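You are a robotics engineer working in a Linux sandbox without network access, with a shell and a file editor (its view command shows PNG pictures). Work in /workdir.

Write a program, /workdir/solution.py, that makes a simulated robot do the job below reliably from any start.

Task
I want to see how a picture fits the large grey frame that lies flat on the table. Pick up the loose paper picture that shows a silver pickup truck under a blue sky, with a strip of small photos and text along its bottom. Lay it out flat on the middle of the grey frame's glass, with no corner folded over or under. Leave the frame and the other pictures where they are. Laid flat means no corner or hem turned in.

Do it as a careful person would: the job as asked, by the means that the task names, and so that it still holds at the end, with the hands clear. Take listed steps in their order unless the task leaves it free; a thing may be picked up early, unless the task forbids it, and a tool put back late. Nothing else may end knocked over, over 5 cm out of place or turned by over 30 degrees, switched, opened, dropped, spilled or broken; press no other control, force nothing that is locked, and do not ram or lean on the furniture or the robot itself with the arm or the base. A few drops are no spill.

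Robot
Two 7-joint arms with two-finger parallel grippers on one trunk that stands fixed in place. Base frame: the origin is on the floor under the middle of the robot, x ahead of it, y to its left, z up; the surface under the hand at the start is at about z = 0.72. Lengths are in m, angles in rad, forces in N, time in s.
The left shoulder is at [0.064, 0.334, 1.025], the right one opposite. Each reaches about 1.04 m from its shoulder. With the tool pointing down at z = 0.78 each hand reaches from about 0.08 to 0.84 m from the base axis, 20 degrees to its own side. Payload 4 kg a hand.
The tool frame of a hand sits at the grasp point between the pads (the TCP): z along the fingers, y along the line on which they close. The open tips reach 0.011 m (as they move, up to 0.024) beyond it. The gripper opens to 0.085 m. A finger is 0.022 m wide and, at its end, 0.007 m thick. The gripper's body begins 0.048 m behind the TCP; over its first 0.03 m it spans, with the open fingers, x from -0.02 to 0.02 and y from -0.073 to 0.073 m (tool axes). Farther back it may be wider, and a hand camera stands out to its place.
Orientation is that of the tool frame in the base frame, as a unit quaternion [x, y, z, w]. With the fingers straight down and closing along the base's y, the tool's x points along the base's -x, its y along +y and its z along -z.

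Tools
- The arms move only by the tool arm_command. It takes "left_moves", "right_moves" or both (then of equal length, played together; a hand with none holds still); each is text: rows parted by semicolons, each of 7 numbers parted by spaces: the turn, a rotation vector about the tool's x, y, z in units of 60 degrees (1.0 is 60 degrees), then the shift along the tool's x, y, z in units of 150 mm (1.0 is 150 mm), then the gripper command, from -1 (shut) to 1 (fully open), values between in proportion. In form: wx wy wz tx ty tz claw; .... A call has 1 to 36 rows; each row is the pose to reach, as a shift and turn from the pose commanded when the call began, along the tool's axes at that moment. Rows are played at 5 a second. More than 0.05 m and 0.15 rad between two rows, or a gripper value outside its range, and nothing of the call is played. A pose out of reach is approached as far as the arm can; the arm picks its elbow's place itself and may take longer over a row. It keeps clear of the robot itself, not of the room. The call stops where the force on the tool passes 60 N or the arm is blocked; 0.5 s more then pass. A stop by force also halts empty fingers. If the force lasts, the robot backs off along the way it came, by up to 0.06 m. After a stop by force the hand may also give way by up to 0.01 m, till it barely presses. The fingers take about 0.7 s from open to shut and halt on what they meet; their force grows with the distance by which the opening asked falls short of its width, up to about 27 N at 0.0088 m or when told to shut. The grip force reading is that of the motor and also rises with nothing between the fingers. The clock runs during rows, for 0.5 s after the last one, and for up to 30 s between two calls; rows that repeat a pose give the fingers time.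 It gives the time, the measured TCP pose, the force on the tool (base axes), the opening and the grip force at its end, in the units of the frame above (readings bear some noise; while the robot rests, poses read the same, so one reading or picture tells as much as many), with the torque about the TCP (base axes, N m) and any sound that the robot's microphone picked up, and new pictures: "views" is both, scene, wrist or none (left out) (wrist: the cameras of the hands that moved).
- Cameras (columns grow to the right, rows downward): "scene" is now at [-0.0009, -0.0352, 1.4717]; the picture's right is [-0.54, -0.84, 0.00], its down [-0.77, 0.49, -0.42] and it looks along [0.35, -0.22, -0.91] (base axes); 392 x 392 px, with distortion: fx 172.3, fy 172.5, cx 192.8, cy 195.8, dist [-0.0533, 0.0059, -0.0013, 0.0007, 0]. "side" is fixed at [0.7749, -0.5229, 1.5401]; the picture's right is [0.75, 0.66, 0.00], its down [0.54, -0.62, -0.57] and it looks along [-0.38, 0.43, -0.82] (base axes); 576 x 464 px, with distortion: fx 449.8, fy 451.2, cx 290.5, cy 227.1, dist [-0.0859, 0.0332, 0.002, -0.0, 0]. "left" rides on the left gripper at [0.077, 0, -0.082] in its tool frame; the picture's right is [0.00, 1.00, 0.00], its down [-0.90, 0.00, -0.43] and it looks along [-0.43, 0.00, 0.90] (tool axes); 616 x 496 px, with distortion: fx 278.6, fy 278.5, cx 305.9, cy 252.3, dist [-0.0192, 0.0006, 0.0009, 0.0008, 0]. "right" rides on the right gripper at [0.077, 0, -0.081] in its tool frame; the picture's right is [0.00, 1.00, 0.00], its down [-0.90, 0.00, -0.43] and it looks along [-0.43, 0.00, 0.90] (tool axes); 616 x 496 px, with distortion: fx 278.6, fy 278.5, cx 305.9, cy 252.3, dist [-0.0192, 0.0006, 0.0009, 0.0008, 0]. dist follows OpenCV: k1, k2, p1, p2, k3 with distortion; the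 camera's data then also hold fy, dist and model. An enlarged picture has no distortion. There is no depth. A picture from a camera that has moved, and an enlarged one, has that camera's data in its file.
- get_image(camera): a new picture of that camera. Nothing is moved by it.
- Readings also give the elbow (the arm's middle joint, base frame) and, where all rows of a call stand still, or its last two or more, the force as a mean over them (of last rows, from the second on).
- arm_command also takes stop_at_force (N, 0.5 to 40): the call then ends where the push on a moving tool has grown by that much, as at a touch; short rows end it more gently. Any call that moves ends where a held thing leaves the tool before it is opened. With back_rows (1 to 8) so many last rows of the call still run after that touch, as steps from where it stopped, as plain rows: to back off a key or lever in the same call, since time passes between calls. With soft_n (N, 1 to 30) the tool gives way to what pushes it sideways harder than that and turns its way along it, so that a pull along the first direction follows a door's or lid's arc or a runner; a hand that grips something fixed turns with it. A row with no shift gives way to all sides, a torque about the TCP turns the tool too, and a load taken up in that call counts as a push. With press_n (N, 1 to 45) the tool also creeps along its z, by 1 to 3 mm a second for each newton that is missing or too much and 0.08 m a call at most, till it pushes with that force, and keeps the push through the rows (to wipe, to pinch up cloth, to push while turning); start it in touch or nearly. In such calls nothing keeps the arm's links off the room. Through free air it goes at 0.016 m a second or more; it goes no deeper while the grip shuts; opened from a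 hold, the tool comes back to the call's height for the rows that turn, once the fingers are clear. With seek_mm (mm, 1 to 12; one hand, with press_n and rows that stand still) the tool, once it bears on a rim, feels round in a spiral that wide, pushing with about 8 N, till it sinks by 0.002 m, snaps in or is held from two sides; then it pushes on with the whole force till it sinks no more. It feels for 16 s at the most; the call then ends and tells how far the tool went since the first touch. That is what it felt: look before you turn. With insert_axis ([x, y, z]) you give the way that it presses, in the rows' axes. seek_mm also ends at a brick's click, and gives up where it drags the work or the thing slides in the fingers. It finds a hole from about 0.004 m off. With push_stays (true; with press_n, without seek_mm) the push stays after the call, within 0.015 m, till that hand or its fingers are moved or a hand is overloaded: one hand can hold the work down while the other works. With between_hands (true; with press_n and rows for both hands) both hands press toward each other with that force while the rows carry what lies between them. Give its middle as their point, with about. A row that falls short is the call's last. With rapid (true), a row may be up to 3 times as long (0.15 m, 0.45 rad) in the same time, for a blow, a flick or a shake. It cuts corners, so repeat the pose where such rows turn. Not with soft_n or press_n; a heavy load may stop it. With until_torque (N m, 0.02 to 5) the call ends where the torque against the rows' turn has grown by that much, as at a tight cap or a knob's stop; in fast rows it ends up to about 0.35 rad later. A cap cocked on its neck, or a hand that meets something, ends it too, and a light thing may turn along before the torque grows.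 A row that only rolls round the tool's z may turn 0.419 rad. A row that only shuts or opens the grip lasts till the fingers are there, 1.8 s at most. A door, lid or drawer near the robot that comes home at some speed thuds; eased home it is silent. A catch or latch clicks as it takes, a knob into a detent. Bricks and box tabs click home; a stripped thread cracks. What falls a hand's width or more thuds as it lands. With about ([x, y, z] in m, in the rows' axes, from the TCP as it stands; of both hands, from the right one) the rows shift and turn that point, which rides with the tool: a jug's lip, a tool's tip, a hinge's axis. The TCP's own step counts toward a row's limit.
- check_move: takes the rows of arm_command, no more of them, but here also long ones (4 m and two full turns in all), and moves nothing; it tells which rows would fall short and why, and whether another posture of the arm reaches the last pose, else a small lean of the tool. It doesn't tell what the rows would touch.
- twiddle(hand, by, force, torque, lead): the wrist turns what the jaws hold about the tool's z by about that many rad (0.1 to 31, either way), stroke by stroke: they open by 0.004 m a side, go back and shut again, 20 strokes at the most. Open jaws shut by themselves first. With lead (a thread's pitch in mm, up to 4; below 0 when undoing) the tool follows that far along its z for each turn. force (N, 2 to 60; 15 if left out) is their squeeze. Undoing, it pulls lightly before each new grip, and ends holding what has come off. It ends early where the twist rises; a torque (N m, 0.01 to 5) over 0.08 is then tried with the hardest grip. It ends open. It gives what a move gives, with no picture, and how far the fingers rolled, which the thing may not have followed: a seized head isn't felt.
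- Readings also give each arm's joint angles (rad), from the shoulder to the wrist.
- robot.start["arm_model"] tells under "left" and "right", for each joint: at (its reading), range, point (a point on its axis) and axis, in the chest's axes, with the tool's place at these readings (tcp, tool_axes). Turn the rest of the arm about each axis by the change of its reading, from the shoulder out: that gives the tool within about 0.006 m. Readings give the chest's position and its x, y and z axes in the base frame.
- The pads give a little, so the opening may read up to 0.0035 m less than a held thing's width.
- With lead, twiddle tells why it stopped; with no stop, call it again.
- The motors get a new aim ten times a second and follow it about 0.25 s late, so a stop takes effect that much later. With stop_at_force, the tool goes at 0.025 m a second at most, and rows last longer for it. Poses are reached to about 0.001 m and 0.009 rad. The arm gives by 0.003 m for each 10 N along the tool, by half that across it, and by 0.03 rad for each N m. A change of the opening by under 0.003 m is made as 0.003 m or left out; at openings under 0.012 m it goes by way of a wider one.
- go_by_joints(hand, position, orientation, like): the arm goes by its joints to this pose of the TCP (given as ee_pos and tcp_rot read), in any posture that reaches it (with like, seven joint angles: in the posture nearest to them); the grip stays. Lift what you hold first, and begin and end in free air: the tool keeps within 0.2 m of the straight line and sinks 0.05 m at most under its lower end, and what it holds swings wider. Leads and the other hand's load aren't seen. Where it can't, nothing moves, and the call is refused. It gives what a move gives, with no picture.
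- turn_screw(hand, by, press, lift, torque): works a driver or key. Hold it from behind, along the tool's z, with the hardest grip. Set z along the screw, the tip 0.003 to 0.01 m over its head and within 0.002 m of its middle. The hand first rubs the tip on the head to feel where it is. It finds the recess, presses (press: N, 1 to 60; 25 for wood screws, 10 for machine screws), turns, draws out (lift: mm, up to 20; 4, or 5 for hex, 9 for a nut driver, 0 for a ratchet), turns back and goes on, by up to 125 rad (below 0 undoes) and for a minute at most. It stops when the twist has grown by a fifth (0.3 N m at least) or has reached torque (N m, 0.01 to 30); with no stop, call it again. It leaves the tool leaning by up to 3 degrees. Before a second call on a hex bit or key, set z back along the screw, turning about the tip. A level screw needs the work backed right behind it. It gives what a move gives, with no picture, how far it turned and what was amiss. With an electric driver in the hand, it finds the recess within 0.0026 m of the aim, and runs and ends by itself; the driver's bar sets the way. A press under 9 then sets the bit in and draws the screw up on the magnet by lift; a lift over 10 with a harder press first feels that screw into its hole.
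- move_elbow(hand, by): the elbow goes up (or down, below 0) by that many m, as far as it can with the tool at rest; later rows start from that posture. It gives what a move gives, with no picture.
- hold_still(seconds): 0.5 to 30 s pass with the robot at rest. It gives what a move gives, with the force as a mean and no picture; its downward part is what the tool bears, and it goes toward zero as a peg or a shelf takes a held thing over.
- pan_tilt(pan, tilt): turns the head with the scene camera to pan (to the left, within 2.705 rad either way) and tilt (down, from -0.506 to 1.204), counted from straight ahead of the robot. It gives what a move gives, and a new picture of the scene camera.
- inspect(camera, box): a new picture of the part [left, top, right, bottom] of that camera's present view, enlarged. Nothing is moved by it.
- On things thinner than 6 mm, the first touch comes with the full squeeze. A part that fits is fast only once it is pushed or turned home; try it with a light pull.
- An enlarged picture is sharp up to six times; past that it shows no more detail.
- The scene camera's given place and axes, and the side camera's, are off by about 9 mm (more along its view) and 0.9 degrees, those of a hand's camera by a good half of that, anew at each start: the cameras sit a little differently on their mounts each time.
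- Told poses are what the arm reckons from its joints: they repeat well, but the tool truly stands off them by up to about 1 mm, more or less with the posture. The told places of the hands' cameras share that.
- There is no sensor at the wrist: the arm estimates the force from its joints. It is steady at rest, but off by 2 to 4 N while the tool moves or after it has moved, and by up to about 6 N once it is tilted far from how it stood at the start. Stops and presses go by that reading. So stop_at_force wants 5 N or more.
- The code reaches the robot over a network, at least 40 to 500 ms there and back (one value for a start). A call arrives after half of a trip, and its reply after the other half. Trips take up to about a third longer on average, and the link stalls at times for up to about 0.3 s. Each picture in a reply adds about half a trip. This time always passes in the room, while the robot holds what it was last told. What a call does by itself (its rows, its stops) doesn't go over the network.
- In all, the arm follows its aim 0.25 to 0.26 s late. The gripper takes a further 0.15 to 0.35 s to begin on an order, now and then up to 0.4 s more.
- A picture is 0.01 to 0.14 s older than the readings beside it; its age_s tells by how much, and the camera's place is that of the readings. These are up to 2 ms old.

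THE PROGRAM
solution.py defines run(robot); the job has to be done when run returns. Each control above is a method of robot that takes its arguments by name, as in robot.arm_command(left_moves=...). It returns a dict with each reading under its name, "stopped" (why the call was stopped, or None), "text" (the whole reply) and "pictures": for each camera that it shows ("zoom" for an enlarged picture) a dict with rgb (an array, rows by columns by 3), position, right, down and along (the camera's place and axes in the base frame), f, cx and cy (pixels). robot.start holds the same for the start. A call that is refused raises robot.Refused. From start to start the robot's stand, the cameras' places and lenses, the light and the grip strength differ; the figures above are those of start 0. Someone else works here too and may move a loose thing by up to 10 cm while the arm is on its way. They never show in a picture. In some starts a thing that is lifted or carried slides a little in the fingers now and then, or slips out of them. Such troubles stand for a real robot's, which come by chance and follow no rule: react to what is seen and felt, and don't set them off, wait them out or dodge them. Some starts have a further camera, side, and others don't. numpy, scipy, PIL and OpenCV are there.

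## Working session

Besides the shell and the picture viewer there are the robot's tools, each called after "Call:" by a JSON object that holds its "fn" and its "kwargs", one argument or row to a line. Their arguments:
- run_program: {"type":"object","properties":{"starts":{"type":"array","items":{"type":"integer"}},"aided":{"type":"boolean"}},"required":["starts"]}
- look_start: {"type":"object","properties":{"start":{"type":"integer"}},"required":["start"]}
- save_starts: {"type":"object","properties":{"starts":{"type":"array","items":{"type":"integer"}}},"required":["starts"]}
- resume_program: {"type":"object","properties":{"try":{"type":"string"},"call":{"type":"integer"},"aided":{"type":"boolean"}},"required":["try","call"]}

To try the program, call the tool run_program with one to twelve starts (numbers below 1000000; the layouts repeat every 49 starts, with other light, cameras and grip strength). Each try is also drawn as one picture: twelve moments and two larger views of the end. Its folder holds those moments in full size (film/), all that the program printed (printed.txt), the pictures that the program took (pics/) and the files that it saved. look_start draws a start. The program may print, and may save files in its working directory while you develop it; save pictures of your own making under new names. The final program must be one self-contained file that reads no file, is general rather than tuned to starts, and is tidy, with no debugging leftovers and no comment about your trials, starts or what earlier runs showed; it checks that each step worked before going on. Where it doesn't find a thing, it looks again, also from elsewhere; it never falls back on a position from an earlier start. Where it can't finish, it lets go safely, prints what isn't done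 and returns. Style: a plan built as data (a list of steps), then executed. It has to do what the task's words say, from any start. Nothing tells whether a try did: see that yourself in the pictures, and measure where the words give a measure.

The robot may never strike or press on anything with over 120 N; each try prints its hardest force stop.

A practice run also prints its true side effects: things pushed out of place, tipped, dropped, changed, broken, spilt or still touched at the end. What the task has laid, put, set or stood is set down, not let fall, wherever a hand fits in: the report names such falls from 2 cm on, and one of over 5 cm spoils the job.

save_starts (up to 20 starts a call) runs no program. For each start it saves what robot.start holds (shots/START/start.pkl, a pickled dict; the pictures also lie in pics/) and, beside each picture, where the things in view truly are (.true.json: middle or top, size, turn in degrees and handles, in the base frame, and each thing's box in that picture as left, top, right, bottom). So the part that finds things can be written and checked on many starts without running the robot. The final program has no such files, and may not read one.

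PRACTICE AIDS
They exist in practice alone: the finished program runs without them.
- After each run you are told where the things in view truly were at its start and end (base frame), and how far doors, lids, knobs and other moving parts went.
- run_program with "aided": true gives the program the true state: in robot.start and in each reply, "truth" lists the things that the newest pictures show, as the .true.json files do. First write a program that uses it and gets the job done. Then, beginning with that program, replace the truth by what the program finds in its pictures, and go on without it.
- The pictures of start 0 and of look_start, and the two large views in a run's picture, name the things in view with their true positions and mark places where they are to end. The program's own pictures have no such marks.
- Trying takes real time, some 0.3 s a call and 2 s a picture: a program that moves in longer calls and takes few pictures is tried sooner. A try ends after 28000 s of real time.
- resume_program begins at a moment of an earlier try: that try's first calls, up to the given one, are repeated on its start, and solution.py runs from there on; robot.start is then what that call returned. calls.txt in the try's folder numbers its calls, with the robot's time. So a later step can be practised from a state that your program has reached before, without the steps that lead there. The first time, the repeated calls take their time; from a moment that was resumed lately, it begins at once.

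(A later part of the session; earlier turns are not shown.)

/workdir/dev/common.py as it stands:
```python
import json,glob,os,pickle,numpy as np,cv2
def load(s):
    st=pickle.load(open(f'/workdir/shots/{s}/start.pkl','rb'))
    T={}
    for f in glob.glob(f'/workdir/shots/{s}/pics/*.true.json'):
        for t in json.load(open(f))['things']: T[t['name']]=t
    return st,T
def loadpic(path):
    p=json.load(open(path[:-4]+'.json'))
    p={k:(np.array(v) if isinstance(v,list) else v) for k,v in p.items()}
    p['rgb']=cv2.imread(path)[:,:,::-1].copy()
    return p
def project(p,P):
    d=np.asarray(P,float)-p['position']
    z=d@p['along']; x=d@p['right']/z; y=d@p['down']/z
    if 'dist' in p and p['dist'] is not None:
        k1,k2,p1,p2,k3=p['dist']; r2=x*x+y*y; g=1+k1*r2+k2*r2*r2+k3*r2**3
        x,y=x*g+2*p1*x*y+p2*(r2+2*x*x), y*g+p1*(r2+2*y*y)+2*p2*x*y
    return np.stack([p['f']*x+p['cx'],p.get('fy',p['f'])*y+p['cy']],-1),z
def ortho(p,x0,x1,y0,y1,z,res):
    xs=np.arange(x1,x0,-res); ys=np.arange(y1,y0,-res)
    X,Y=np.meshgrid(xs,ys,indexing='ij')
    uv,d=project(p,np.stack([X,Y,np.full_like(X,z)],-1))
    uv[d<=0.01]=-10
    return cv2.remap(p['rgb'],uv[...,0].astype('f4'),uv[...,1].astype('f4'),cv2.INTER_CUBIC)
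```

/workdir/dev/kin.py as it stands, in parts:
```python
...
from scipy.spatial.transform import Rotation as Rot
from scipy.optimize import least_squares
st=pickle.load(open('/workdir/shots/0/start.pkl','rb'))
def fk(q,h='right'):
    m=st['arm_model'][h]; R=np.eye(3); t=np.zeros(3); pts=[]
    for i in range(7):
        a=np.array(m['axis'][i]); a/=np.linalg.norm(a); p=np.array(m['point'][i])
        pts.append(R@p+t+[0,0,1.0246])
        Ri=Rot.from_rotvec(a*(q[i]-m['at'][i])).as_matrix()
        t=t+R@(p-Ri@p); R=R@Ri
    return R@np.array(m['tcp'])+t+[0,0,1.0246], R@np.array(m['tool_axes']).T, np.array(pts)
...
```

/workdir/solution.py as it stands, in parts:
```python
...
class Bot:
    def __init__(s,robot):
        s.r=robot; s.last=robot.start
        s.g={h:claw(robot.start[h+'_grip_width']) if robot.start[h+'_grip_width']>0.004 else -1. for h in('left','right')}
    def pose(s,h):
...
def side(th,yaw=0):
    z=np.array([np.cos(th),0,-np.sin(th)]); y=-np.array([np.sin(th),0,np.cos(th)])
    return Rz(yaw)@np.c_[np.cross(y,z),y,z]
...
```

```bash
cd /workdir/dev; cat > p_see.py <<'E'
"""Lay the silver pickup picture flat on the middle of the grey frame's glass.

Paper cannot be pinched off a table without creasing it. So the right hand slides the picture a
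little way over the table's near edge, takes it there by its faces, carries it to the frame and
lays it down from its far edge on. The left hand only holds its camera on the frame.
"""
from collections import namedtuple

import cv2
import numpy as np
from scipy.spatial.transform import Rotation

DEG = np.pi / 180
UP = np.array([0.0, 0.0, 1.0])

# ---------------------------------------------------------------- geometry


class Rect(namedtuple("Rect", "centre yaw length width")):
    """A level rectangle in the base frame; yaw is the direction of its length."""

    def at(self, along, across):
        return self.centre + along * heading(self.yaw) + across * heading(self.yaw + 90 * DEG)

    def local(self, points):
        offset = np.asarray(points)[..., :2] - self.centre
        return np.stack([offset @ heading(self.yaw), offset @ heading(self.yaw + 90 * DEG)], -1)

    def corners(self):
        return np.array([self.at(a * self.length / 2, b * self.width / 2)
                         for a, b in ((1, 1), (-1, 1), (-1, -1), (1, -1))])


def heading(yaw):
    return np.array([np.cos(yaw), np.sin(yaw)])


def bearing(vector):
    return float(np.arctan2(vector[1], vector[0]))


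def wrap(angle, period=2 * np.pi):
    return (angle + period / 2) % period - period / 2


def lifted(xy, z):
    return np.array([xy[0], xy[1], z], float)


def turn(axis, angle):
    return Rotation.from_euler(axis, angle).as_matrix()


# ---------------------------------------------------------------- seeing

# What the things look like from above: zones (kind, weight, boxes). A box gives its span along
# and across the thing, in halves of the thing's rough size.
AROUND = [(-1.2, -1.04, -1.0, 1.0), (1.04, 1.2, -1.0, 1.0), (-1.0, 1.0, -1.25, -1.05), (-1.0, 1.0, 1.05, 1.25)]
Look = namedtuple("Look", "length width zones")
PICTURE = Look(0.255, 0.195, [
    ("sky", 1.0, [(0.7, 1.0, -1.0, 1.0)]),
    ("ink", 0.5, [(-0.1, 0.7, -1.0, 1.0)]),
    ("dark", 1.0, [(-0.48, -0.05, -1.0, 1.0)]),
    ("ink", 1.0, [(-1.0, -0.52, -1.0, 1.0)]),
    ("wood", 1.0, AROUND),
])
FRAME = Look(0.325, 0.236, [
    ("grey", 2.0, [(-1.0, -0.87, -1.0, 1.0), (0.87, 1.0, -1.0, 1.0), (-1.0, 1.0, -1.0, -0.82), (-1.0, 1.0, 0.82, 1.0)]),
    ("board", 1.0, [(-0.83, 0.83, -0.77, 0.77)]),
    ("wood", 1.0, AROUND),
])
FRAME_HEIGHT = 0.015
GLASS_HEIGHT = 0.008


def ramp(value, low, high):
    return np.clip((value - low) / (high - low), 0, 1).astype(np.float32)


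class View:
    """One camera picture, which can be resampled on any level plane."""

    def __init__(self, picture, tool=None):
        self.picture = picture
        self.origin = np.array(picture["position"], float)
        self.axes = np.array([picture["right"], picture["down"], picture["along"]], float)
        self.rgb = np.ascontiguousarray(picture["rgb"][..., :3])
        self.fingers = None
        if tool is not None:
            tcp, axes = tool
            normal = np.cross(axes[:, 1], tcp + axes @ [0.02, 0.0, 0.03] - self.origin)
            self.fingers = normal * np.sign(normal @ axes[:, 0])

    def sample(self, xy, z, cell):
        """Colours at a grid of points, and which of them are in sight."""
        ray = np.dstack([xy, np.full(xy.shape[:2], z)]) - self.origin
        x, y, depth = np.moveaxis(ray @ self.axes.T, -1, 0)
        seen = depth > 0.02
        x, y = x / np.maximum(depth, 0.02), y / np.maximum(depth, 0.02)
        r2 = x * x + y * y
        seen &= r2 < 3.0
        k1, k2, p1, p2, k3 = self.picture.get("dist", np.zeros(5))
        gain = 1 + r2 * (k1 + r2 * (k2 + r2 * k3))
        f = self.picture["f"]
        u = f * (x * gain + 2 * p1 * x * y + p2 * (r2 + 2 * x * x)) + self.picture["cx"]
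        v = self.picture.get("fy", f) * (y * gain + p1 * (r2 + 2 * y * y) + 2 * p2 * x * y) + self.picture["cy"]
        seen &= (u > 1) & (v > 1) & (u < self.rgb.shape[1] - 2) & (v < self.rgb.shape[0] - 2)
        if self.fingers is not None:
            seen &= ray @ self.fingers > 0
        blur = 0.4 * cell * f / max(self.origin[2] - z, 0.05)
        source = cv2.GaussianBlur(self.rgb, (0, 0), blur) if blur > 0.5 else self.rgb
        u, v = (np.where(seen, w, 0).astype(np.float32) for w in (u, v))
        return cv2.remap(source, u, v, cv2.INTER_LINEAR), seen

    def plan(self, area, z, cell):
        """The area as seen from straight above."""
        along = np.arange(-area.length / 2, area.length / 2, cell)
        across = np.arange(-area.width / 2, area.width / 2, cell)
        xy = area.at(along[None, :, None], -across[:, None, None])
        return Plan(xy, *self.sample(xy, z, cell), cell)


class Plan(namedtuple("Plan", "xy rgb seen cell")):
    """A view from above: each pixel's place, colour and visibility."""

    def place(self, pixels):
        pixels = np.asarray(pixels, float)
        origin = self.xy[0, 0]
        return origin + pixels[..., :1] * (self.xy[0, 1] - origin) + pixels[..., 1:] * (self.xy[1, 0] - origin)

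    def tones(self):
        """Blueness and lightness, both counted from those of the table's wood."""
        log = np.log(self.rgb.astype(np.float32) + 6)
        blue, light = log[..., 2] - log[..., :2].mean(-1), log.mean(-1)
        if not self.seen.any():
            return blue, light
        warm = self.seen & (blue <= np.percentile(blue[self.seen], 5) + 0.25)
        plain = warm & (blue >= np.percentile(blue[warm], 40))
        return blue - np.median(blue[plain]), light - np.median(light[plain])

    def kinds(self):
        """How well each pixel fits each kind of surface, from 0 to 1."""
        blue, light = self.tones()
        return {
            "wood": ramp(blue, 0.2, 0.08),
            "sky": ramp(blue, 0.6, 0.72) * ramp(light, -0.9, -0.5),
            "ink": ramp(blue, 0.3, 0.45),
            "dark": ramp(light, -0.2, -0.5) * ramp(blue, -0.05, 0.1),
            "grey": ramp(blue, 0.35, 0.5) * ramp(light, -0.8, -0.5),
            "board": ramp(blue, 0.08, 0.18) * ramp(blue, 0.5, 0.4),
        }


def zone_kernel(look, boxes, yaw, cell):
    reach = int(0.63 * np.hypot(look.length, look.width) / cell)
    steps = np.arange(-reach, reach + 1) * cell
    local = Rect(np.zeros(2), yaw, 0, 0).local(np.dstack(np.meshgrid(steps, -steps)))
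    a, b = local[..., 0] / (look.length / 2), local[..., 1] / (look.width / 2)
    inside = np.any([(a >= a0) & (a <= a1) & (b >= b0) & (b <= b1) for a0, a1, b0, b1 in boxes], axis=0)
    return inside.astype(np.float32) / inside.sum()


def spot(view, look, centre, span, z):
    """The best fit of a look within span of a point: its rectangle and a score from 0 to 1."""
    margin = look.length * 1.5
    plan = view.plan(Rect(np.asarray(centre, float), 0.0, 2 * span + margin, 2 * span + margin), z, 0.006)
    fits = {kind: np.where(plan.seen, fit - 0.3, 0).astype(np.float32) for kind, fit in plan.kinds().items()}
    allowed = np.abs(plan.xy - centre).max(-1) <= span
    best = (None, -1.0)
    for yaw in np.arange(-180, 180, 4) * DEG:
        score = sum(weight * cv2.filter2D(fits[kind], -1, zone_kernel(look, boxes, yaw, plan.cell),
                                          borderType=cv2.BORDER_CONSTANT) for kind, weight, boxes in look.zones)
        score = np.where(allowed, 0.3 + score / sum(zone[1] for zone in look.zones), 0)
        row, column = np.unravel_index(np.argmax(score), score.shape)
        if score[row, column] > best[1]:
            best = (Rect(plan.xy[row, column], yaw, look.length, look.width), float(score[row, column]))
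    return best


def outline(view, rough, z, slack=0.016):
    """Fit a rectangle's four sides to the steps from wood to print or paint; None if one is missing."""
    cell = 0.001
    best = (None, 0.0)
    for yaw in rough.yaw + np.arange(-4, 4.01, 0.25) * DEG:
        area = Rect(rough.centre, yaw, rough.length + 3 * slack, rough.width + 3 * slack)
        plan = view.plan(area, z, cell)
        cover = ramp(plan.tones()[0], 0.0, 0.5)
        band, skip = int(2.5 * slack / cell), int(2.5 * slack / cell)
        depths, steps = [], []
        for quarter in range(4):
            strip, seen = (np.rot90(image, quarter)[:band, skip:-skip] for image in (cover, plan.seen))
            usable = seen.all(axis=0)
            if usable.mean() < 0.3:
                break
            rise = np.gradient(cv2.GaussianBlur(strip[:, usable].mean(axis=1, keepdims=True), (0, 0), 1.0)[:, 0])
            peak = int(np.argmax(rise[2:-2])) + 2
            near = np.maximum(rise[peak - 2:peak + 3], 0) + 1e-9
            depths.append((peak + near @ np.arange(-2, 3) / near.sum()) * cell)
            steps.append(rise[peak])
        if len(steps) == 4 and min(steps) > 0.04 and sum(steps) > best[1]:
            top, right, bottom, left = depths
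            rows, columns = plan.seen.shape
            centre = plan.place([(left / cell + columns - 1 - right / cell) / 2, (top / cell + rows - 1 - bottom / cell) / 2])
            best = (Rect(centre, yaw, (columns - 1) * cell - left - right, (rows - 1) * cell - top - bottom), sum(steps))
    return best[0]
E
cat > t_spot.py <<'E'
import sys,time
from common import load,os
from p_see import *
np.set_printoptions(precision=1,suppress=True,linewidth=200)
def view(st,c):
    tool=(np.array(st[c+'_ee_pos']),Rotation.from_quat(st[c+'_tcp_rot']).as_matrix()) if c in('left','right') else None
    return View(st['pictures'][c],tool)
for s in sorted(map(int,os.listdir('../shots')))[int(sys.argv[1]):int(sys.argv[2])]:
    st,T=load(s); c=np.array(T['silver pickup picture']['centre'][:2]); f=c+[0.275,0.35]; o=f'{s:3d} '
    t=time.time()
    for cam in ('right','scene'):
        v=view(st,cam)
        for look,tr,yw,z in ((PICTURE,c,85,.72),(FRAME,f,93,.735)):
            r,sc=spot(v,look,[0.55,-0.3],0.5,z)
            o+=f'| {cam[0]} {sc:.2f} {1000*np.linalg.norm(r.centre-tr):4.0f} {wrap(r.yaw-yw*DEG,np.pi if look is FRAME else 2*np.pi)/DEG:4.0f} '
            if cam=='right' and look is PICTURE:
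                q=outline(v,r,z)
                o+=f'[{1000*(q.centre-tr)} {wrap(q.yaw-yw*DEG)/DEG:.1f} {q.length*1000:.0f} {q.width*1000:.0f}]' if q else '[-]'
    print(o,'%.1fs'%(time.time()-t),flush=True)
E
export OMP_NUM_THREADS=1; (python3 t_spot.py 0 14 > a.txt &  python3 t_spot.py 14 28 > b.txt; wait); cat a.txt b.txt
```

```text
  0 | r 0.83    1    3 [-]| r 0.49    9   -1 | s 0.81   11    3 | s 0.71    9   -1  4.3s
  1 | r 0.76    6   -1 [-]| r 0.46  483   83 | s 0.85   29   -1 | s 0.78   28   -1  4.7s
  2 | r 0.78   11   -1 [-]| r 0.46  477   83 | s 0.84   13   -1 | s 0.79    9   -1  4.5s
  3 | r 0.87    3   -1 [[-0.3  0.1] -0.2 254 195]| r 0.50  411   83 | s 0.86    9    3 | s 0.85   12   -1  4.7s
  4 | r 0.83    9   -1 [-]| r 0.52    5   -1 | s 0.86    7    3 | s 0.85   11    3  4.6s
  5 | r 0.86    9    3 [-]| r 0.48  484   83 | s 0.86   13   -1 | s 0.81   14   -1  4.3s
  6 | r 0.86    8    3 [-]| r 0.52    9   -1 | s 0.84   29   -1 | s 0.81   26   -1  4.4s
  7 | r 0.78    3   -1 [-]| r 0.47  491   83 | s 0.84   14    3 | s 0.78   10   -1  4.2s
  8 | r 0.90    3    3 [[-2.8  2.5] 1.0 259 196]| r 0.47  494   83 | s 0.85   10    3 | s 0.81   11   -1  4.5s
  9 | r 0.85    3   -1 [[ 0.8 -2.5] -0.2 253 192]| r 0.51  411   83 | s 0.85    8    3 | s 0.76    4   -1  4.4s
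 10 | r 0.83    9    3 [-]| r 0.48  494   83 | s 0.81    7    3 | s 0.76   15    3  4.3s
 11 | r 0.87    9    3 [[7.1 4.2] 0.5 255 194]| r 0.49  402   83 | s 0.81   13    3 | s 0.77    8   -1  4.3s
 12 | r 0.79    8    3 [-]| r 0.47  492   83 | s 0.85   26    3 | s 0.74   22    3  4.0s
 13 | r 0.75    3   -1 [-]| r 0.46  491   83 | s 0.82   14   -1 | s 0.72   25   -1  3.6s
 14 | r 0.84    3   -1 [-]| r 0.50  410   83 | s 0.83   15   -1 | s 0.73   10   -1  4.5s
 15 | r 0.86    3   -1 [[ 0.1 -1.1] -0.8 254 194]| r 0.50  411   83 | s 0.81    8    3 | s 0.71   20    3  5.2s
 16 | r 0.83    1    3 [-]| r 0.46  494   83 | s 0.82   14   -1 | s 0.79   16   -1  4.4s
 17 | r 0.87    7   -1 [[-6.6 -2.2] -0.5 262 199]| r 0.49  416   83 | s 0.80   26    3 | s 0.81   28    3  4.7s
 18 | r 0.78    5   -1 [-]| r 0.45  491   83 | s 0.85    1    3 | s 0.79    9   -1  4.8s
 19 | r 0.84    5    3 [-]| r 0.48  491   83 | s 0.84   20    3 | s 0.76   29    3  4.3s
 20 | r 0.65    3   -1 [-]| r 0.47   62  -89 | s 0.82   21    3 | s 0.79   16   -1  4.3s
 21 | r 0.88    6   -1 [[-3.9 -6.6] -0.2 259 196]| r 0.49  419   83 | s 0.84    3    3 | s 0.75   10   -1  4.3s
 22 | r 0.90   11   -1 [[-2.4 10.8] -0.5 256 195]| r 0.50  399   83 | s 0.90   13   -1 | s 0.85   22   -1  4.5s
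 23 | r 0.85    9    3 [-]| r 0.47  493   83 | s 0.86    9    3 | s 0.71   11   -1  4.7s
 24 | r 0.87    7   -1 [[0.4 8.8] -0.2 254 194]| r 0.48  483   83 | s 0.85   19    3 | s 0.79   16    3  4.2s
 25 | r 0.88    3   -1 [[-4.6 -0.9] -0.2 258 196]| r 0.48  416   83 | s 0.86   17    3 | s 0.79    1    3  4.2s
 26 | r 0.88    6    3 [[-9.7  4.7] -0.3 263 200]| r 0.47  494   83 | s 0.86   15    3 | s 0.81    9   -1  4.0s
 27 | r 0.81    3   -1 [-]| r 0.50  503   87 | s 0.85    8   -1 | s 0.83    2   -1  3.6s
```

```bash
cd /workdir/dev; python3 - <<'E'
s=open('p_see.py').read()
s=s.replace("from scipy.spatial.transform import Rotation\n","from scipy.optimize import least_squares\nfrom scipy.spatial.transform import Rotation\n")
old=s[s.index("class View:"):s.index("    def sample(self")]
new='''class View:
    """One camera picture, which can be resampled on any level plane.

    A hand camera's view also has the tool's pose, and a correction of the camera's seat on the
    tool: a shift and a rotation vector in the tool's axes.
    """

    def __init__(self, picture, tool=None, seat=None):
        self.picture, self.tool = picture, tool
        self.origin = np.array(picture["position"], float)
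        self.axes = np.array([picture["right"], picture["down"], picture["along"]], float)
        self.rgb = np.ascontiguousarray(picture["rgb"][..., :3])
        self.fingers = None
        if tool is not None:
            tcp, axes = tool
            if seat is not None:
                self.origin = self.origin + axes @ seat[:3]
                self.axes = Rotation.from_rotvec(axes @ seat[3:]).apply(self.axes)
            normal = np.cross(axes[:, 1], tcp + axes @ [0.016, 0.0, 0.02] - self.origin)
            self.fingers = normal * np.sign(normal @ axes[:, 0])

    def reseated(self, seat):
        return View(self.picture, self.tool, seat)

    def rays(self, xy, z):
        """Directions, in the camera's axes, to points on a level plane."""
        return (np.column_stack([xy, np.full(len(xy), z)]) - self.origin) @ self.axes.T

    def ground(self, rays, z):
        """Where such directions meet a level plane."""
        rays = rays @ self.axes
        return self.origin[:2] + rays[:, :2] * ((z - self.origin[2]) / rays[:, 2:])

'''
s=s.replace(old,new)
s=s.replace('''    def kinds(self):''','''    def features(self):
        """Places and descriptors of distinctive points."""
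        grey = np.sqrt(cv2.cvtColor(self.rgb, cv2.COLOR_RGB2GRAY).astype(np.float32))
        mask = cv2.erode(self.seen.astype(np.uint8), np.ones((7, 7), np.uint8))
        if not mask.any():
            return np.zeros((0, 2)), None
        grey = np.clip(grey * 240 / np.percentile(grey[self.seen], 99), 0, 255).astype(np.uint8)
        finder = cv2.SIFT_create(contrastThreshold=0.02, enable_precise_upscale=True)
        points, descriptors = finder.detectAndCompute(grey, mask)
        return self.place(np.reshape([point.pt for point in points], (-1, 2))), descriptors

    def kinds(self):''')
s+='''

def matched(known, found, slack):
    """Pairs of places from two sets of features that agree on one shift, turn and scale."""
    none = np.zeros((0, 2)), np.zeros((0, 2))
    if min(len(known[0]), len(found[0])) < 12:
        return none
    pairs = [(a.queryIdx, a.trainIdx) for a, b in cv2.BFMatcher().knnMatch(known[1], found[1], k=2)
             if a.distance < 0.8 * b.distance]
    if len(pairs) < 12:
        return none
    source, target = known[0][[i for i, _ in pairs]], found[0][[j for _, j in pairs]]
    fit, good = cv2.estimateAffinePartial2D(source, target, ransacReprojThreshold=slack, maxIters=5000)
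    if fit is None or good.sum() < 12 or abs(np.hypot(*fit[0, :2]) - 1) > 0.15:
        return none
    return source[good[:, 0] > 0], target[good[:, 0] > 0]


def calibrate(views, sheet, z):
    """The camera seat with which several views of one sheet agree; None if they cannot."""
    area = Rect(sheet.centre, sheet.yaw, sheet.length + 0.06, sheet.width + 0.06)
    features = [view.plan(area, z, 0.0007).features() for view in views]
    links = []
    for i, j in zip(range(len(views)), np.roll(range(len(views)), 1)):
        a, b = matched(features[i], features[j], 0.003)
        if len(a) == 0:
            return None
        links.append((views[i], views[i].rays(a, z), views[j], views[j].rays(b, z)))
    spread = np.array([0.006] * 3 + [0.6 * DEG] * 3)

    def gaps(seat):
        return np.concatenate([a.reseated(seat).ground(rays_a, z) - b.reseated(seat).ground(rays_b, z)
                               for a, rays_a, b, rays_b in links])

    fit = least_squares(lambda x: np.r_[gaps(x * spread).ravel() / 0.0006, x], np.zeros(6), loss="soft_l1").x
    agreed = np.median(np.linalg.norm(gaps(fit * spread), axis=1)) < 0.001 and np.abs(fit).max() < 4
    return fit * spread if agreed else None


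class Print:
    """A sheet's face as learnt from one view, by which it is known again wherever it lies."""

    def __init__(self, view, sheet, z):
        self.length, self.width = sheet.length, sheet.width
        places, self.descriptors = view.plan(sheet, z, 0.0007).features()
        self.places = sheet.local(places)
        self.blue = self.blueness(view, sheet, z)

    @staticmethod
    def blueness(view, sheet, z):
        plan = view.plan(sheet._replace(length=sheet.length - 0.012, width=sheet.width - 0.012), z, 0.003)
        blue = plan.tones()[0]
        return np.where(plan.seen, blue - np.median(blue), np.nan)

    def find(self, view, near, span, z):
        """The sheet's place, if it lies face up with its middle within span of near; else None."""
        size = 2 * span + np.hypot(self.length, self.width)
        found = view.plan(Rect(np.asarray(near, float), 0.0, size, size), z, 0.0007).features()
        own, seen = matched((self.places, self.descriptors), found, 0.002)
        if len(own) == 0:
            return None
        a, b = own - own.mean(0), seen - seen.mean(0)
        yaw = np.arctan2(np.sum(a[:, 0] * b[:, 1] - a[:, 1] * b[:, 0]), np.sum(a * b))
        return Rect(Rect(seen.mean(0), yaw, 0, 0).at(*-own.mean(0)), yaw, self.length, self.width)

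    def corners_show(self, view, sheet, z):
        """Whether each corner of the print is where a flat sheet has it."""
        gap = np.abs(self.blueness(view, sheet, z) - self.blue)
        return all(np.mean(np.rot90(gap, quarter)[:5, :5] < 0.22) > 0.6 for quarter in range(4))


def table_edge(view, y, z):
    """The table's near edge about this y, as a rectangle whose width points onto the table; or None."""
    plan = view.plan(Rect(np.array([view.origin[0], y]), 0.0, 0.6, 0.24), z, 0.001)
    wood = cv2.blur(ramp(plan.tones()[0], 0.4, 0.1), (3, 3))
    points = []
    for row in range(0, len(wood), 3):
        on, off = plan.seen[row] & (wood[row] > 0.5), plan.seen[row] & (wood[row] <= 0.5)
        starts = [i for i in np.flatnonzero(off[:-1] & on[1:]) + 1
                  if i > 12 and off[i - 12:i].all() and on[i:i + 25].all()]
        if starts:
            points.append(plan.place([starts[0] - 0.5, row]))
    if len(points) < 25:
        return None
    points = np.array(points)
    lines = [np.polyfit(pair[:, 1], pair[:, 0], 1) for pair in np.stack([points[:-15], points[15:]], 1)]
    good = max((np.abs(np.polyval(line, points[:, 1]) - points[:, 0]) < 0.002 for line in lines), key=np.sum)
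    if good.sum() < 25:
        return None
    line = np.polyfit(points[good, 1], points[good, 0], 1)
    return Rect(np.array([np.polyval(line, y), y]), bearing([-line[0], -1.0]), 0.0, 0.0)
'''
open('p_see.py','w').write(s)
E
cat > p_move.py <<'E'


# ---------------------------------------------------------------- moving

OPEN = 0.085
TIP_OPEN, TIP_SHUT = 0.011, 0.024
WRIST_NEAR, WRIST_FAR = 0.29, 0.70

Pose = namedtuple("Pose", "position axes")


class Setback(Exception):
    """A step did not work out."""


def upright(yaw, lean=0.0):
    """Tool axes with the fingers down and side by side, their tips leaning toward yaw."""
    return turn("z", yaw) @ turn("y", np.pi - lean)


def sideways(yaw, tilt):
    """Tool axes with the fingers one over the other, pointing toward yaw and down by tilt."""
    return upright(yaw, 90 * DEG - tilt) @ turn("z", -90 * DEG)


def between(a, b, step, swing):
    """Poses from a to b, at most step (m) and swing (rad) apart."""
    rotation = Rotation.from_matrix(a.axes.T @ b.axes).as_rotvec()
    shift = b.position - a.position
    count = max(1, int(np.ceil(max(np.linalg.norm(shift) / step, np.linalg.norm(rotation) / swing))))
    return [Pose(a.position + shift * part, a.axes @ Rotation.from_rotvec(rotation * part).as_matrix())
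            for part in np.arange(1, count + 1) / count]


class Hand:
    """One arm with its gripper and camera. Both hands share the newest readings."""

    def __init__(self, robot, side, readings):
        self.robot, self.side, self.readings = robot, side, readings
        self.opening = OPEN
        self.seat = None
        model = robot.start["arm_model"][side]
        self.shoulder = np.add(readings["chest position"], np.transpose(readings["chest axes"]) @ model["point"][1])
        self.wrist_length = np.linalg.norm(np.subtract(model["tcp"], model["point"][5]))
        self.camera = self.pose.axes.T @ (robot.start["pictures"][side]["position"] - self.pose.position)

    @property
    def pose(self):
        return Pose(np.array(self.readings[self.side + "_ee_pos"], float),
                    Rotation.from_quat(self.readings[self.side + "_tcp_rot"]).as_matrix())

    @property
    def holding(self):
        return self.opening == 0 and self.readings[self.side + "_grip_width"] > 0.0006

    def arm(self, pose):
        """The vector from the shoulder to the wrist, with the tool at this pose."""
        return pose.position - pose.axes[:, 2] * self.wrist_length - self.shoulder

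    def strain(self, poses):
        """By how much the wrist comes too near to the shoulder or too far from it."""
        spans = [np.linalg.norm(self.arm(pose)) for pose in poses]
        return max(0.0, WRIST_NEAR - min(spans), max(spans) - WRIST_FAR)

    def play(self, poses, **options):
        """Play one row per pose; returns why the arm was stopped, or None."""
        claw = 2 * self.opening / OPEN - 1
        for first in range(0, len(poses), 36):
            origin = self.pose
            rows = [[*Rotation.from_matrix(origin.axes.T @ pose.axes).as_rotvec() / (60 * DEG),
                     *origin.axes.T @ (pose.position - origin.position) / 0.15, claw]
                    for pose in poses[first:first + 36]]
            text = "; ".join(" ".join(f"{value:.5f}" for value in row) for row in rows)
            self.readings.update(self.robot.arm_command(**{self.side + "_moves": text}, views="none", **options))
            if self.readings["stopped"]:
                return self.readings["stopped"]
        return None

    def way(self, poses, step, swing=0.12):
        poses = [self.pose, *poses]
        return [row for a, b in zip(poses, poses[1:]) for row in between(a, b, step, swing)]

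    def move(self, *poses, step=0.04, swing=0.12, **options):
        """Go through these poses and make sure that the last one is reached."""
        stopped = self.play(self.way(poses, step, swing), **options)
        if stopped:
            raise Setback(f"the {self.side} arm was {stopped}")
        if len(between(self.pose, poses[-1], 0.012, 0.08)) > 1:
            raise Setback(f"the {self.side} arm fell short of its aim")

    def shift(self, offset, **options):
        self.move(self.pose._replace(position=self.pose.position + offset), **options)

    def grip(self, opening):
        self.opening = opening
        self.play([self.pose] * 2)

    def repose(self, pose, like):
        """Go to a pose by the joints, into the posture nearest to like."""
        try:
            self.readings.update(self.robot.go_by_joints(
                hand=self.side, position=pose.position.tolist(),
                orientation=Rotation.from_matrix(pose.axes).as_quat().tolist(), like=list(like)))
        except self.robot.Refused as refusal:
            raise Setback(f"the {self.side} arm cannot change its posture: {refusal}")
        if self.readings["stopped"]:
            raise Setback(f"the {self.side} arm was {self.readings['stopped']}")

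    def touch(self, depth):
        """Go straight down until the fingertips touch, by depth at the most."""
        lowest = self.pose._replace(position=self.pose.position - depth * UP)
        if not self.play(self.way([lowest], 0.004), stop_at_force=6):
            raise Setback("the fingers met nothing")

    def view(self):
        self.readings.update(self.robot.get_image(camera=self.side))
        return View(self.readings["pictures"][self.side], self.pose, self.seat)

    def viewpoint(self, target, z, yaw=0.0, height=0.34, back=0.08):
        """A pose within reach whose camera, facing yaw, sees the target clear of the fingers."""
        options = []
        for distance in sorted(back + np.arange(-0.2, 0.26, 0.02), key=lambda d: abs(d - back)):
            axes = upright(yaw, np.arctan2(distance, height) - 7 * DEG)
            options.append(Pose(lifted(target - distance * heading(yaw), z + height) - axes @ self.camera, axes))
        return min(options, key=lambda pose: self.strain([pose]))

    def round_shoulder(self, pose):
        """The pose, pushed level and outward as far as the wrist needs to pass the shoulder."""
        arm = self.arm(pose)
        level = np.linalg.norm(arm[:2])
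        need = np.sqrt(max((WRIST_NEAR + 0.01) ** 2 - arm[2] ** 2, 0.0))
        return pose._replace(position=pose.position + lifted(arm[:2], 0) * max(need / level - 1, 0.0))

    def travel(self, goal):
        """Move through free air, round the shoulder where the straight line passes too near."""
        self.move(*[self.round_shoulder(pose) for pose in between(self.pose, goal, 0.035, 0.11)[:-1]], goal,
                  step=0.048, swing=0.14)

    def look(self, target, z, **options):
        self.travel(self.viewpoint(np.asarray(target, float), z, **options))
        return self.view()
E
cat > p_job.py <<'E'


# ---------------------------------------------------------------- the job

TABLE = 0.72            # the table's nominal height; the fingers feel the true one
DOCK_Y = -0.62          # where the hand has room at the table's edge, right of the robot's stand
OVERHANG = 0.045
GRIP_DEPTH = 0.029
GRIP_TILT, CARRY_TILT, LAY_TILT = 20 * DEG, 18 * DEG, 35 * DEG
CARRY_HEIGHT = 0.205    # the hanging sheet clears the frame with the fingers this high
SIDE_POSTURE = (-2.0, 1.15, 0.17, 2.2, 1.94, -1.1, -1.28)
UPRIGHT_POSTURE = (0.1, 0.5, 0.2, 1.8, -0.1, 0.8, -1.6)
REST = Pose(np.array([0.50, -0.30, 0.99]), upright(0.0))
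SEARCH_POINTS = [(0.42, -0.5), (0.42, -0.15), (0.68, -0.12), (0.68, -0.55), (0.42, -0.8)]


class Job:
    def __init__(self, robot):
        self.robot = robot
        readings = dict(robot.start)
        self.left, self.right = Hand(robot, "left", readings), Hand(robot, "right", readings)
        self.table = TABLE
        self.sheet = self.frame = self.edge = self.face = None
        self.frame_from_left = None
        self.side_on = False
        self.reach = None

    # -- looking

    def scene(self):
        return View(self.robot.get_image(camera="scene")["pictures"]["scene"])

    def views(self):
        """The head's view, then the right hand's from all over the table."""
        yield self.scene()
        for point in SEARCH_POINTS:
            yield self.right.look(point, TABLE, height=0.42)
        self.robot.pan_tilt(pan=-0.45, tilt=0.95)
        yield self.scene()

    def search(self, look, z, name):
        for view in self.views():
            found, score = spot(view, look, (0.55, -0.3), 0.5, z)
            if score > 0.68:
                return found
        raise Setback(f"the {name} is not to be seen")

    def find_picture(self):
        self.sheet = self.search(PICTURE, TABLE, "picture")

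    def find_frame(self):
        self.frame = self.search(FRAME, TABLE + FRAME_HEIGHT, "frame")

    def post_left_camera(self):
        self.left.travel(self.left.viewpoint(self.frame.centre, TABLE, yaw=-72 * DEG, height=0.38, back=0.42))

    def learn_picture(self):
        """Calibrate the right camera on the picture, then learn the picture's size and face."""
        views = [self.right.look(self.sheet.centre, TABLE, yaw=yaw, height=height, back=0.2 * height).reseated(None)
                 for yaw, height in ((70 * DEG, 0.26), (0.0, 0.2), (0.0, 0.34))]
        rough, score = spot(views[-1], PICTURE, self.sheet.centre, 0.15, TABLE)
        seat = calibrate(views, rough, TABLE) if score > 0.65 else None
        if seat is None:
            raise Setback("the views of the picture do not agree")
        self.right.seat = seat
        view = views[-1].reseated(seat)
        sheet = outline(view, rough, TABLE)
        if sheet is None:
            raise Setback("the picture's outline is unclear")
        self.sheet, self.face = sheet, Print(view, sheet, TABLE)

    def frame_in(self, view, near, span):
        rough, score = spot(view, FRAME, near, span, TABLE + FRAME_HEIGHT)
        return outline(view, rough, TABLE + FRAME_HEIGHT) if score > 0.55 else None

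    def measure_frame(self):
        """Measure the frame with the right camera, and note how the left one sees it."""
        frame = self.frame_in(self.right.look(self.frame.centre, TABLE, back=0.11), self.frame.centre, 0.05)
        from_left = frame and self.frame_in(self.left.view(), frame.centre, 0.04)
        if not from_left:
            raise Setback("the frame's outline is unclear")
        self.frame, self.frame_from_left = frame, from_left

    def follow_frame(self):
        """Look at the frame with the left camera; tells whether it has moved."""
        before = self.frame_from_left
        now = self.frame_in(self.left.view(), before.centre, 0.14)
        if now is None:
            raise Setback("the frame is not to be seen")
        turned = wrap(now.yaw - before.yaw, np.pi)
        if np.linalg.norm(now.centre - before.centre) < 0.005 and abs(turned) < 1.6 * DEG:
            return False
        self.frame = self.frame._replace(centre=self.frame.centre + now.centre - before.centre,
                                         yaw=self.frame.yaw + turned)
        self.frame_from_left = now
        return True

    def find_edge(self):
        for x in (0.27, 0.38, 0.17):
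            self.edge = table_edge(self.right.look((x, DOCK_Y - 0.04), TABLE, back=-0.04), DOCK_Y - 0.04, TABLE)
            if self.edge:
                self.edge = self.edge._replace(centre=self.edge.at(-0.04, 0.0))
                return
        raise Setback("the table's edge is not to be seen")

    def locate_picture(self):
        """Find the picture by its face, first where it was last."""
        self.stand_upright()
        sheet = self.face.find(self.right.look(self.sheet.centre, TABLE), self.sheet.centre, 0.2, TABLE)
        if sheet is None or np.linalg.norm(sheet.centre - self.sheet.centre) > 0.06:
            near = (sheet or self.search(PICTURE, TABLE, "picture")).centre
            sheet = self.face.find(self.right.look(near, TABLE), near, 0.1, TABLE)
        if sheet is None:
            raise Setback("the picture is not to be seen")
        self.sheet = sheet

    # -- handling

    def stand_upright(self):
        """Bring the empty right hand up, open and with its fingers down."""
        hand = self.right
        low = TABLE + 0.17 - hand.pose.position[2]
        if low > 0.02:
            hand.shift(low * UP, step=0.03)
        if hand.opening < OPEN:
            hand.grip(OPEN)
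        if self.side_on:
            hand.shift((REST.position[2] - hand.pose.position[2]) * UP)
            hand.repose(REST, UPRIGHT_POSTURE)
            self.side_on = False

    def slide(self, stops, z):
        """Lay both fingertips on the sheet and slide it through these places; returns the height felt."""
        hand, sheet = self.right, self.sheet
        places = [sheet, *stops]
        turns = np.cumsum([0.0] + [wrap(b.yaw - a.yaw) for a, b in zip(places, places[1:])])
        yaw = bearing(np.mean([place.centre for place in places], 0) - hand.shoulder[:2]) / 2 - turns[-1] / 2

        def poses(lean, rise=0.0):
            axes = [upright(yaw + turned, lean) for turned in turns]
            return [Pose(lifted(place.centre, z + rise + 0.011 * abs(np.sin(lean))) - TIP_OPEN * a[:, 2], a)
                    for place, a in zip(places, axes)]

        lean = min(np.array([0, 8, -8, 16, -16, 24, -24]) * DEG, key=lambda angle: hand.strain(poses(angle)))
        hand.travel(poses(lean, 0.1)[0])
        hand.move(poses(lean, 0.022)[0])
        hand.touch(0.04)
        rise = hand.pose.position[2] - poses(lean)[0].position[2]
        under = self.face.find(hand.view(), sheet.centre, 0.03, min(z, TABLE + GLASS_HEIGHT))
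        if under is None or np.linalg.norm(under.centre - sheet.centre) > 0.015:
            raise Setback("the picture is no longer under the fingers")
        stopped = hand.play(hand.way(poses(lean, rise)[1:], 0.01, 0.06), press_n=5)
        hand.shift(0.03 * UP, step=0.01)
        if stopped:
            raise Setback(f"the slide was {stopped}")
        self.sheet = stops[-1]
        return z + rise

    def dock(self):
        """Where the sheet is to lie, with a long side hanging over the table's edge."""
        yaw = self.sheet.yaw + wrap(self.edge.yaw - self.sheet.yaw, np.pi)
        return self.sheet._replace(centre=self.edge.at(0.0, self.sheet.width / 2 - OVERHANG), yaw=yaw)

    def slide_over_edge(self):
        for _ in range(4):
            dock = self.dock()
            along, inward = self.edge.local(self.sheet.centre) - self.edge.local(dock.centre)
            if abs(along) < 0.03 and abs(inward) < 0.005 and abs(dock.yaw - self.sheet.yaw) < 2.5 * DEG:
                return
            stops = [dock]
            if abs(along) > 0.06 or abs(dock.yaw - self.sheet.yaw) > 15 * DEG:
                lane = dock.width / 2 + 0.04
                stops = [self.sheet._replace(centre=self.edge.at(along, lane)),
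                         dock._replace(centre=self.edge.at(np.clip(along, -0.05, 0.05), lane)), dock]
            self.table = self.slide(stops, TABLE)
            self.locate_picture()
        raise Setback("the picture does not come to lie over the table's edge")

    def take(self):
        """Close the fingers on both faces of the overhang."""
        hand, sheet = self.right, self.sheet
        yaw = self.edge.yaw + 90 * DEG + wrap(sheet.yaw - self.edge.yaw, np.pi)
        ahead, axes = lifted(heading(yaw), 0), sideways(yaw, GRIP_TILT)
        tips = lifted(sheet.centre, self.table + 0.002) + (GRIP_DEPTH - sheet.width / 2) * ahead
        grasp = Pose(tips - TIP_SHUT * axes[:, 2], axes)
        behind = grasp._replace(position=grasp.position - 0.06 * ahead)
        hand.grip(0.052)
        self.side_on = True
        hand.repose(behind._replace(position=behind.position + 0.16 * UP), SIDE_POSTURE)
        now = self.face.find(hand.view(), sheet.centre, 0.05, TABLE)
        if now is None or np.linalg.norm(now.centre - sheet.centre) > 0.012:
            raise Setback("the picture no longer lies ready at the edge")
        hand.move(behind, step=0.025)
        hand.move(grasp, step=0.005, stop_at_force=12)
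        hand.grip(0.0)
        if not hand.holding:
            hand.grip(0.052)
            hand.move(behind, step=0.015)
            raise Setback("the fingers closed on nothing")
        self.reach = (sheet.centre - hand.pose.position[:2]) @ heading(yaw) + sheet.width / 2 + 0.001

    def bear(self, *poses, **options):
        """Move with the sheet in the fingers, and make sure that it is still there."""
        try:
            self.right.move(*poses, **options)
        finally:
            self.sheet = self.sheet._replace(centre=self.right.pose.position[:2])
        if not self.right.holding:
            raise Setback("the picture slipped out of the fingers")

    def hinged(self, far_edge, yaw, height, tilt):
        """The pose that holds the sheet at this height over its far edge, which rests on something."""
        back = np.sqrt(self.reach ** 2 - height ** 2)
        poses = [Pose(far_edge + lifted(-back * heading(yaw), height), sideways(yaw, tilt + more))
                 for more in np.arange(0, 30, 3) * DEG]
        return next((pose for pose in poses if np.linalg.norm(self.right.arm(pose)) > 0.262), poses[-1])

    def lift(self):
        """Raise the held edge, bring the sheet well onto the table, and only then lift it clear."""
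        start = self.right.pose
        yaw = bearing(start.axes[:, 2])
        far_edge = lifted(start.position[:2] + self.reach * heading(yaw), self.table)
        inward = lifted(heading(yaw), 0)
        poses = [self.hinged(far_edge + push * inward, yaw, height, CARRY_TILT)
                 for push, height in ((0.005, 0.065), (0.07, 0.075), (0.08, 0.115), (0.08, 0.15))]
        top = poses[-1]._replace(position=lifted(poses[-1].position, self.table + CARRY_HEIGHT))
        self.bear(*[self.right.round_shoulder(pose) for pose in (*poses, top)], step=0.015)

    def landing(self, short):
        """The point on the glass this far short of where the sheet's far edge is to lie, and the way there."""
        yaw = wrap(self.frame.yaw + 90 * DEG, np.pi)
        point = self.frame.centre + (self.sheet.width / 2 - short) * heading(yaw)
        return lifted(point, self.table + GLASS_HEIGHT), yaw

    def hover(self):
        far_edge, yaw = self.landing(0.014)
        pose = self.hinged(far_edge, yaw, 0.82 * self.reach, CARRY_TILT)
        return pose._replace(position=lifted(pose.position, self.table + CARRY_HEIGHT))

    def carry(self):
        """Carry the hanging sheet over the frame; the wrist trails outward to get round the shoulder."""
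        self.follow_frame()
        start, goal = self.right.pose, self.hover()
        first, last = bearing(start.axes[:, 2]), bearing(goal.axes[:, 2])
        poses = []
        for time in np.linspace(0, 1, 35)[1:-1]:
            part = (1 - np.cos(np.pi * time)) / 2
            yaw = first + (last - first) * part + 55 * DEG * np.sin(np.pi * time) ** 2
            pose = Pose(start.position + (goal.position - start.position) * part, sideways(yaw, CARRY_TILT))
            poses.append(self.right.round_shoulder(pose))
        self.bear(*poses, goal, step=0.04, swing=0.13)
        for _ in range(3):
            if not self.follow_frame():
                return
            self.bear(self.hover(), step=0.015, swing=0.06)
        raise Setback("the frame does not keep still")

    def lay(self):
        """Set the far edge on the glass and lower the sheet about it."""
        stages = ((0.014, 0.82, 18), (0.014, 0.73, 20), (0.014, 0.63, 22), (0.014, 0.52, 25),
                  (0.013, 0.42, 28), (0.009, 0.31, 32), (0.0, 0.175, 35))
        self.bear(*[self.hinged(*self.landing(short), part * self.reach, tilt * DEG) for short, part, tilt in stages],
                  step=0.009)
        self.sheet = self.sheet._replace(centre=self.frame.centre)

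    def let_go(self):
        """Open a little and draw the lower finger out from under the sheet."""
        hand = self.right
        hand.grip(0.016)
        far_edge, yaw = self.landing(0.045)
        hand.move(self.hinged(far_edge, yaw, 0.18 * self.reach, LAY_TILT), step=0.005)
        far_edge, yaw = self.landing(0.08)
        hand.move(self.hinged(far_edge, yaw, 0.6 * self.reach, LAY_TILT + 10 * DEG), step=0.02)

    def centre_picture(self):
        """Measure the picture against the frame in one view, and ease it into the middle if need be."""
        glass = TABLE + GLASS_HEIGHT
        for _ in range(5):
            self.stand_upright()
            view = self.right.look(self.frame.centre, TABLE, back=0.11)
            sheet = self.face.find(view, self.frame.centre, 0.1, glass)
            frame = outline(view, self.frame, TABLE + FRAME_HEIGHT) or self.frame
            if sheet is None:
                raise Setback("the picture does not lie face up in the frame")
            self.sheet, self.frame = sheet, frame
            turned = wrap(frame.yaw - sheet.yaw, np.pi)
            if np.linalg.norm(sheet.centre - frame.centre) < 0.005 and abs(turned) < 1.5 * DEG:
                if not self.face.corners_show(view, sheet, glass):
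                    raise Setback("a corner of the picture does not lie flat")
                return
            self.slide([sheet._replace(centre=frame.centre, yaw=sheet.yaw + turned)], glass)
        raise Setback("the picture does not come to lie in the middle of the glass")

    def clear_hands(self):
        self.stand_upright()
        self.right.travel(REST)


Step = namedtuple("Step", "name action go_back_to")
PLAN = [
    Step("find the picture", Job.find_picture, "find the picture"),
    Step("find the frame", Job.find_frame, "find the frame"),
    Step("aim the left camera at the frame", Job.post_left_camera, "find the frame"),
    Step("learn the picture", Job.learn_picture, "find the picture"),
    Step("measure the frame", Job.measure_frame, "find the frame"),
    Step("find the table's edge", Job.find_edge, "find the table's edge"),
    Step("locate the picture", Job.locate_picture, "locate the picture"),
    Step("slide it over the edge", Job.slide_over_edge, "locate the picture"),
    Step("take it by its faces", Job.take, "locate the picture"),
    Step("lift it", Job.lift, "locate the picture"),
    Step("carry it to the frame", Job.carry, "locate the picture"),
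    Step("lay it on the glass", Job.lay, "locate the picture"),
    Step("let go", Job.let_go, "centre it"),
    Step("centre it", Job.centre_picture, "centre it"),
    Step("clear the hands", Job.clear_hands, "clear the hands"),
]
MAX_SETBACKS = 2


def run(robot):
    job = Job(robot)
    names = [step.name for step in PLAN]
    index = setbacks = 0
    while index < len(PLAN):
        step = PLAN[index]
        try:
            step.action(job)
            index += 1
        except Setback as setback:
            print(f"{step.name}: {setback}")
            setbacks += 1
            if setbacks > MAX_SETBACKS:
                print("Not done:", ", ".join(names[index:]))
                return
            index = names.index(step.go_back_to)
    print("Done: the picture lies flat on the middle of the glass.")
E
cat > p_dbg.py <<'E'


# ---- development logging
import functools as _ft
def _fmt(v):
    if isinstance(v,Rect): return 'R(%.4f %.4f %.2f %.4f %.4f)'%(*v.centre,v.yaw/DEG,v.length,v.width)
    if isinstance(v,tuple): return '('+', '.join(map(_fmt,v))+')'
    if isinstance(v,np.ndarray): return str(np.round(v,4).tolist())
    if isinstance(v,float): return '%.4f'%v
    return str(v)
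def _wrap(f,n):
    @_ft.wraps(f)
    def g(*a,**k):
        r=f(*a,**k); print('      ',n,_fmt(r)); return r
    return g
for _n in ('spot','outline','calibrate','table_edge'): globals()[_n]=_wrap(globals()[_n],_n)
Print.find=_wrap(Print.find,'find'); Print.corners_show=_wrap(Print.corners_show,'corners'); Job.slide=_wrap(Job.slide,'slide')
def _step(s):
    def g(job):
        try: return s.action(job)
        finally:
            L=job.right.readings; print('==',s.name,'t',L['time'],L['right_ee_pos'],'w',L['right_grip_width'],'q',np.round(L['right_joint angles'],2).tolist())
    return s._replace(action=g)
PLAN[:]=[_step(s) for s in PLAN]
E
cat > build.sh <<'E'
#!/bin/bash
cd /workdir/dev; cat p_see.py p_move.py p_job.py "$@" > ../solution.py; python3 -c "import ast;ast.parse(open('/workdir/solution.py').read())"
E
chmod +x build.sh; ./build.sh p_dbg.py; cd ..; python3 -c "
import solution as s, numpy as np, sys
sys.path.insert(0,'dev'); import lib
print(np.round(s.sideways(0.3,0.4)-lib.side(0.4,0.3),6)); print(np.round(s.upright(0,0.2),3))"
```

```text
[[-0.  0.  0.]
 [ 0.  0.  0.]
 [-0.  0.  0.]]
[[-0.98   0.     0.199]
 [ 0.     1.     0.   ]
 [-0.199  0.    -0.98 ]]
```

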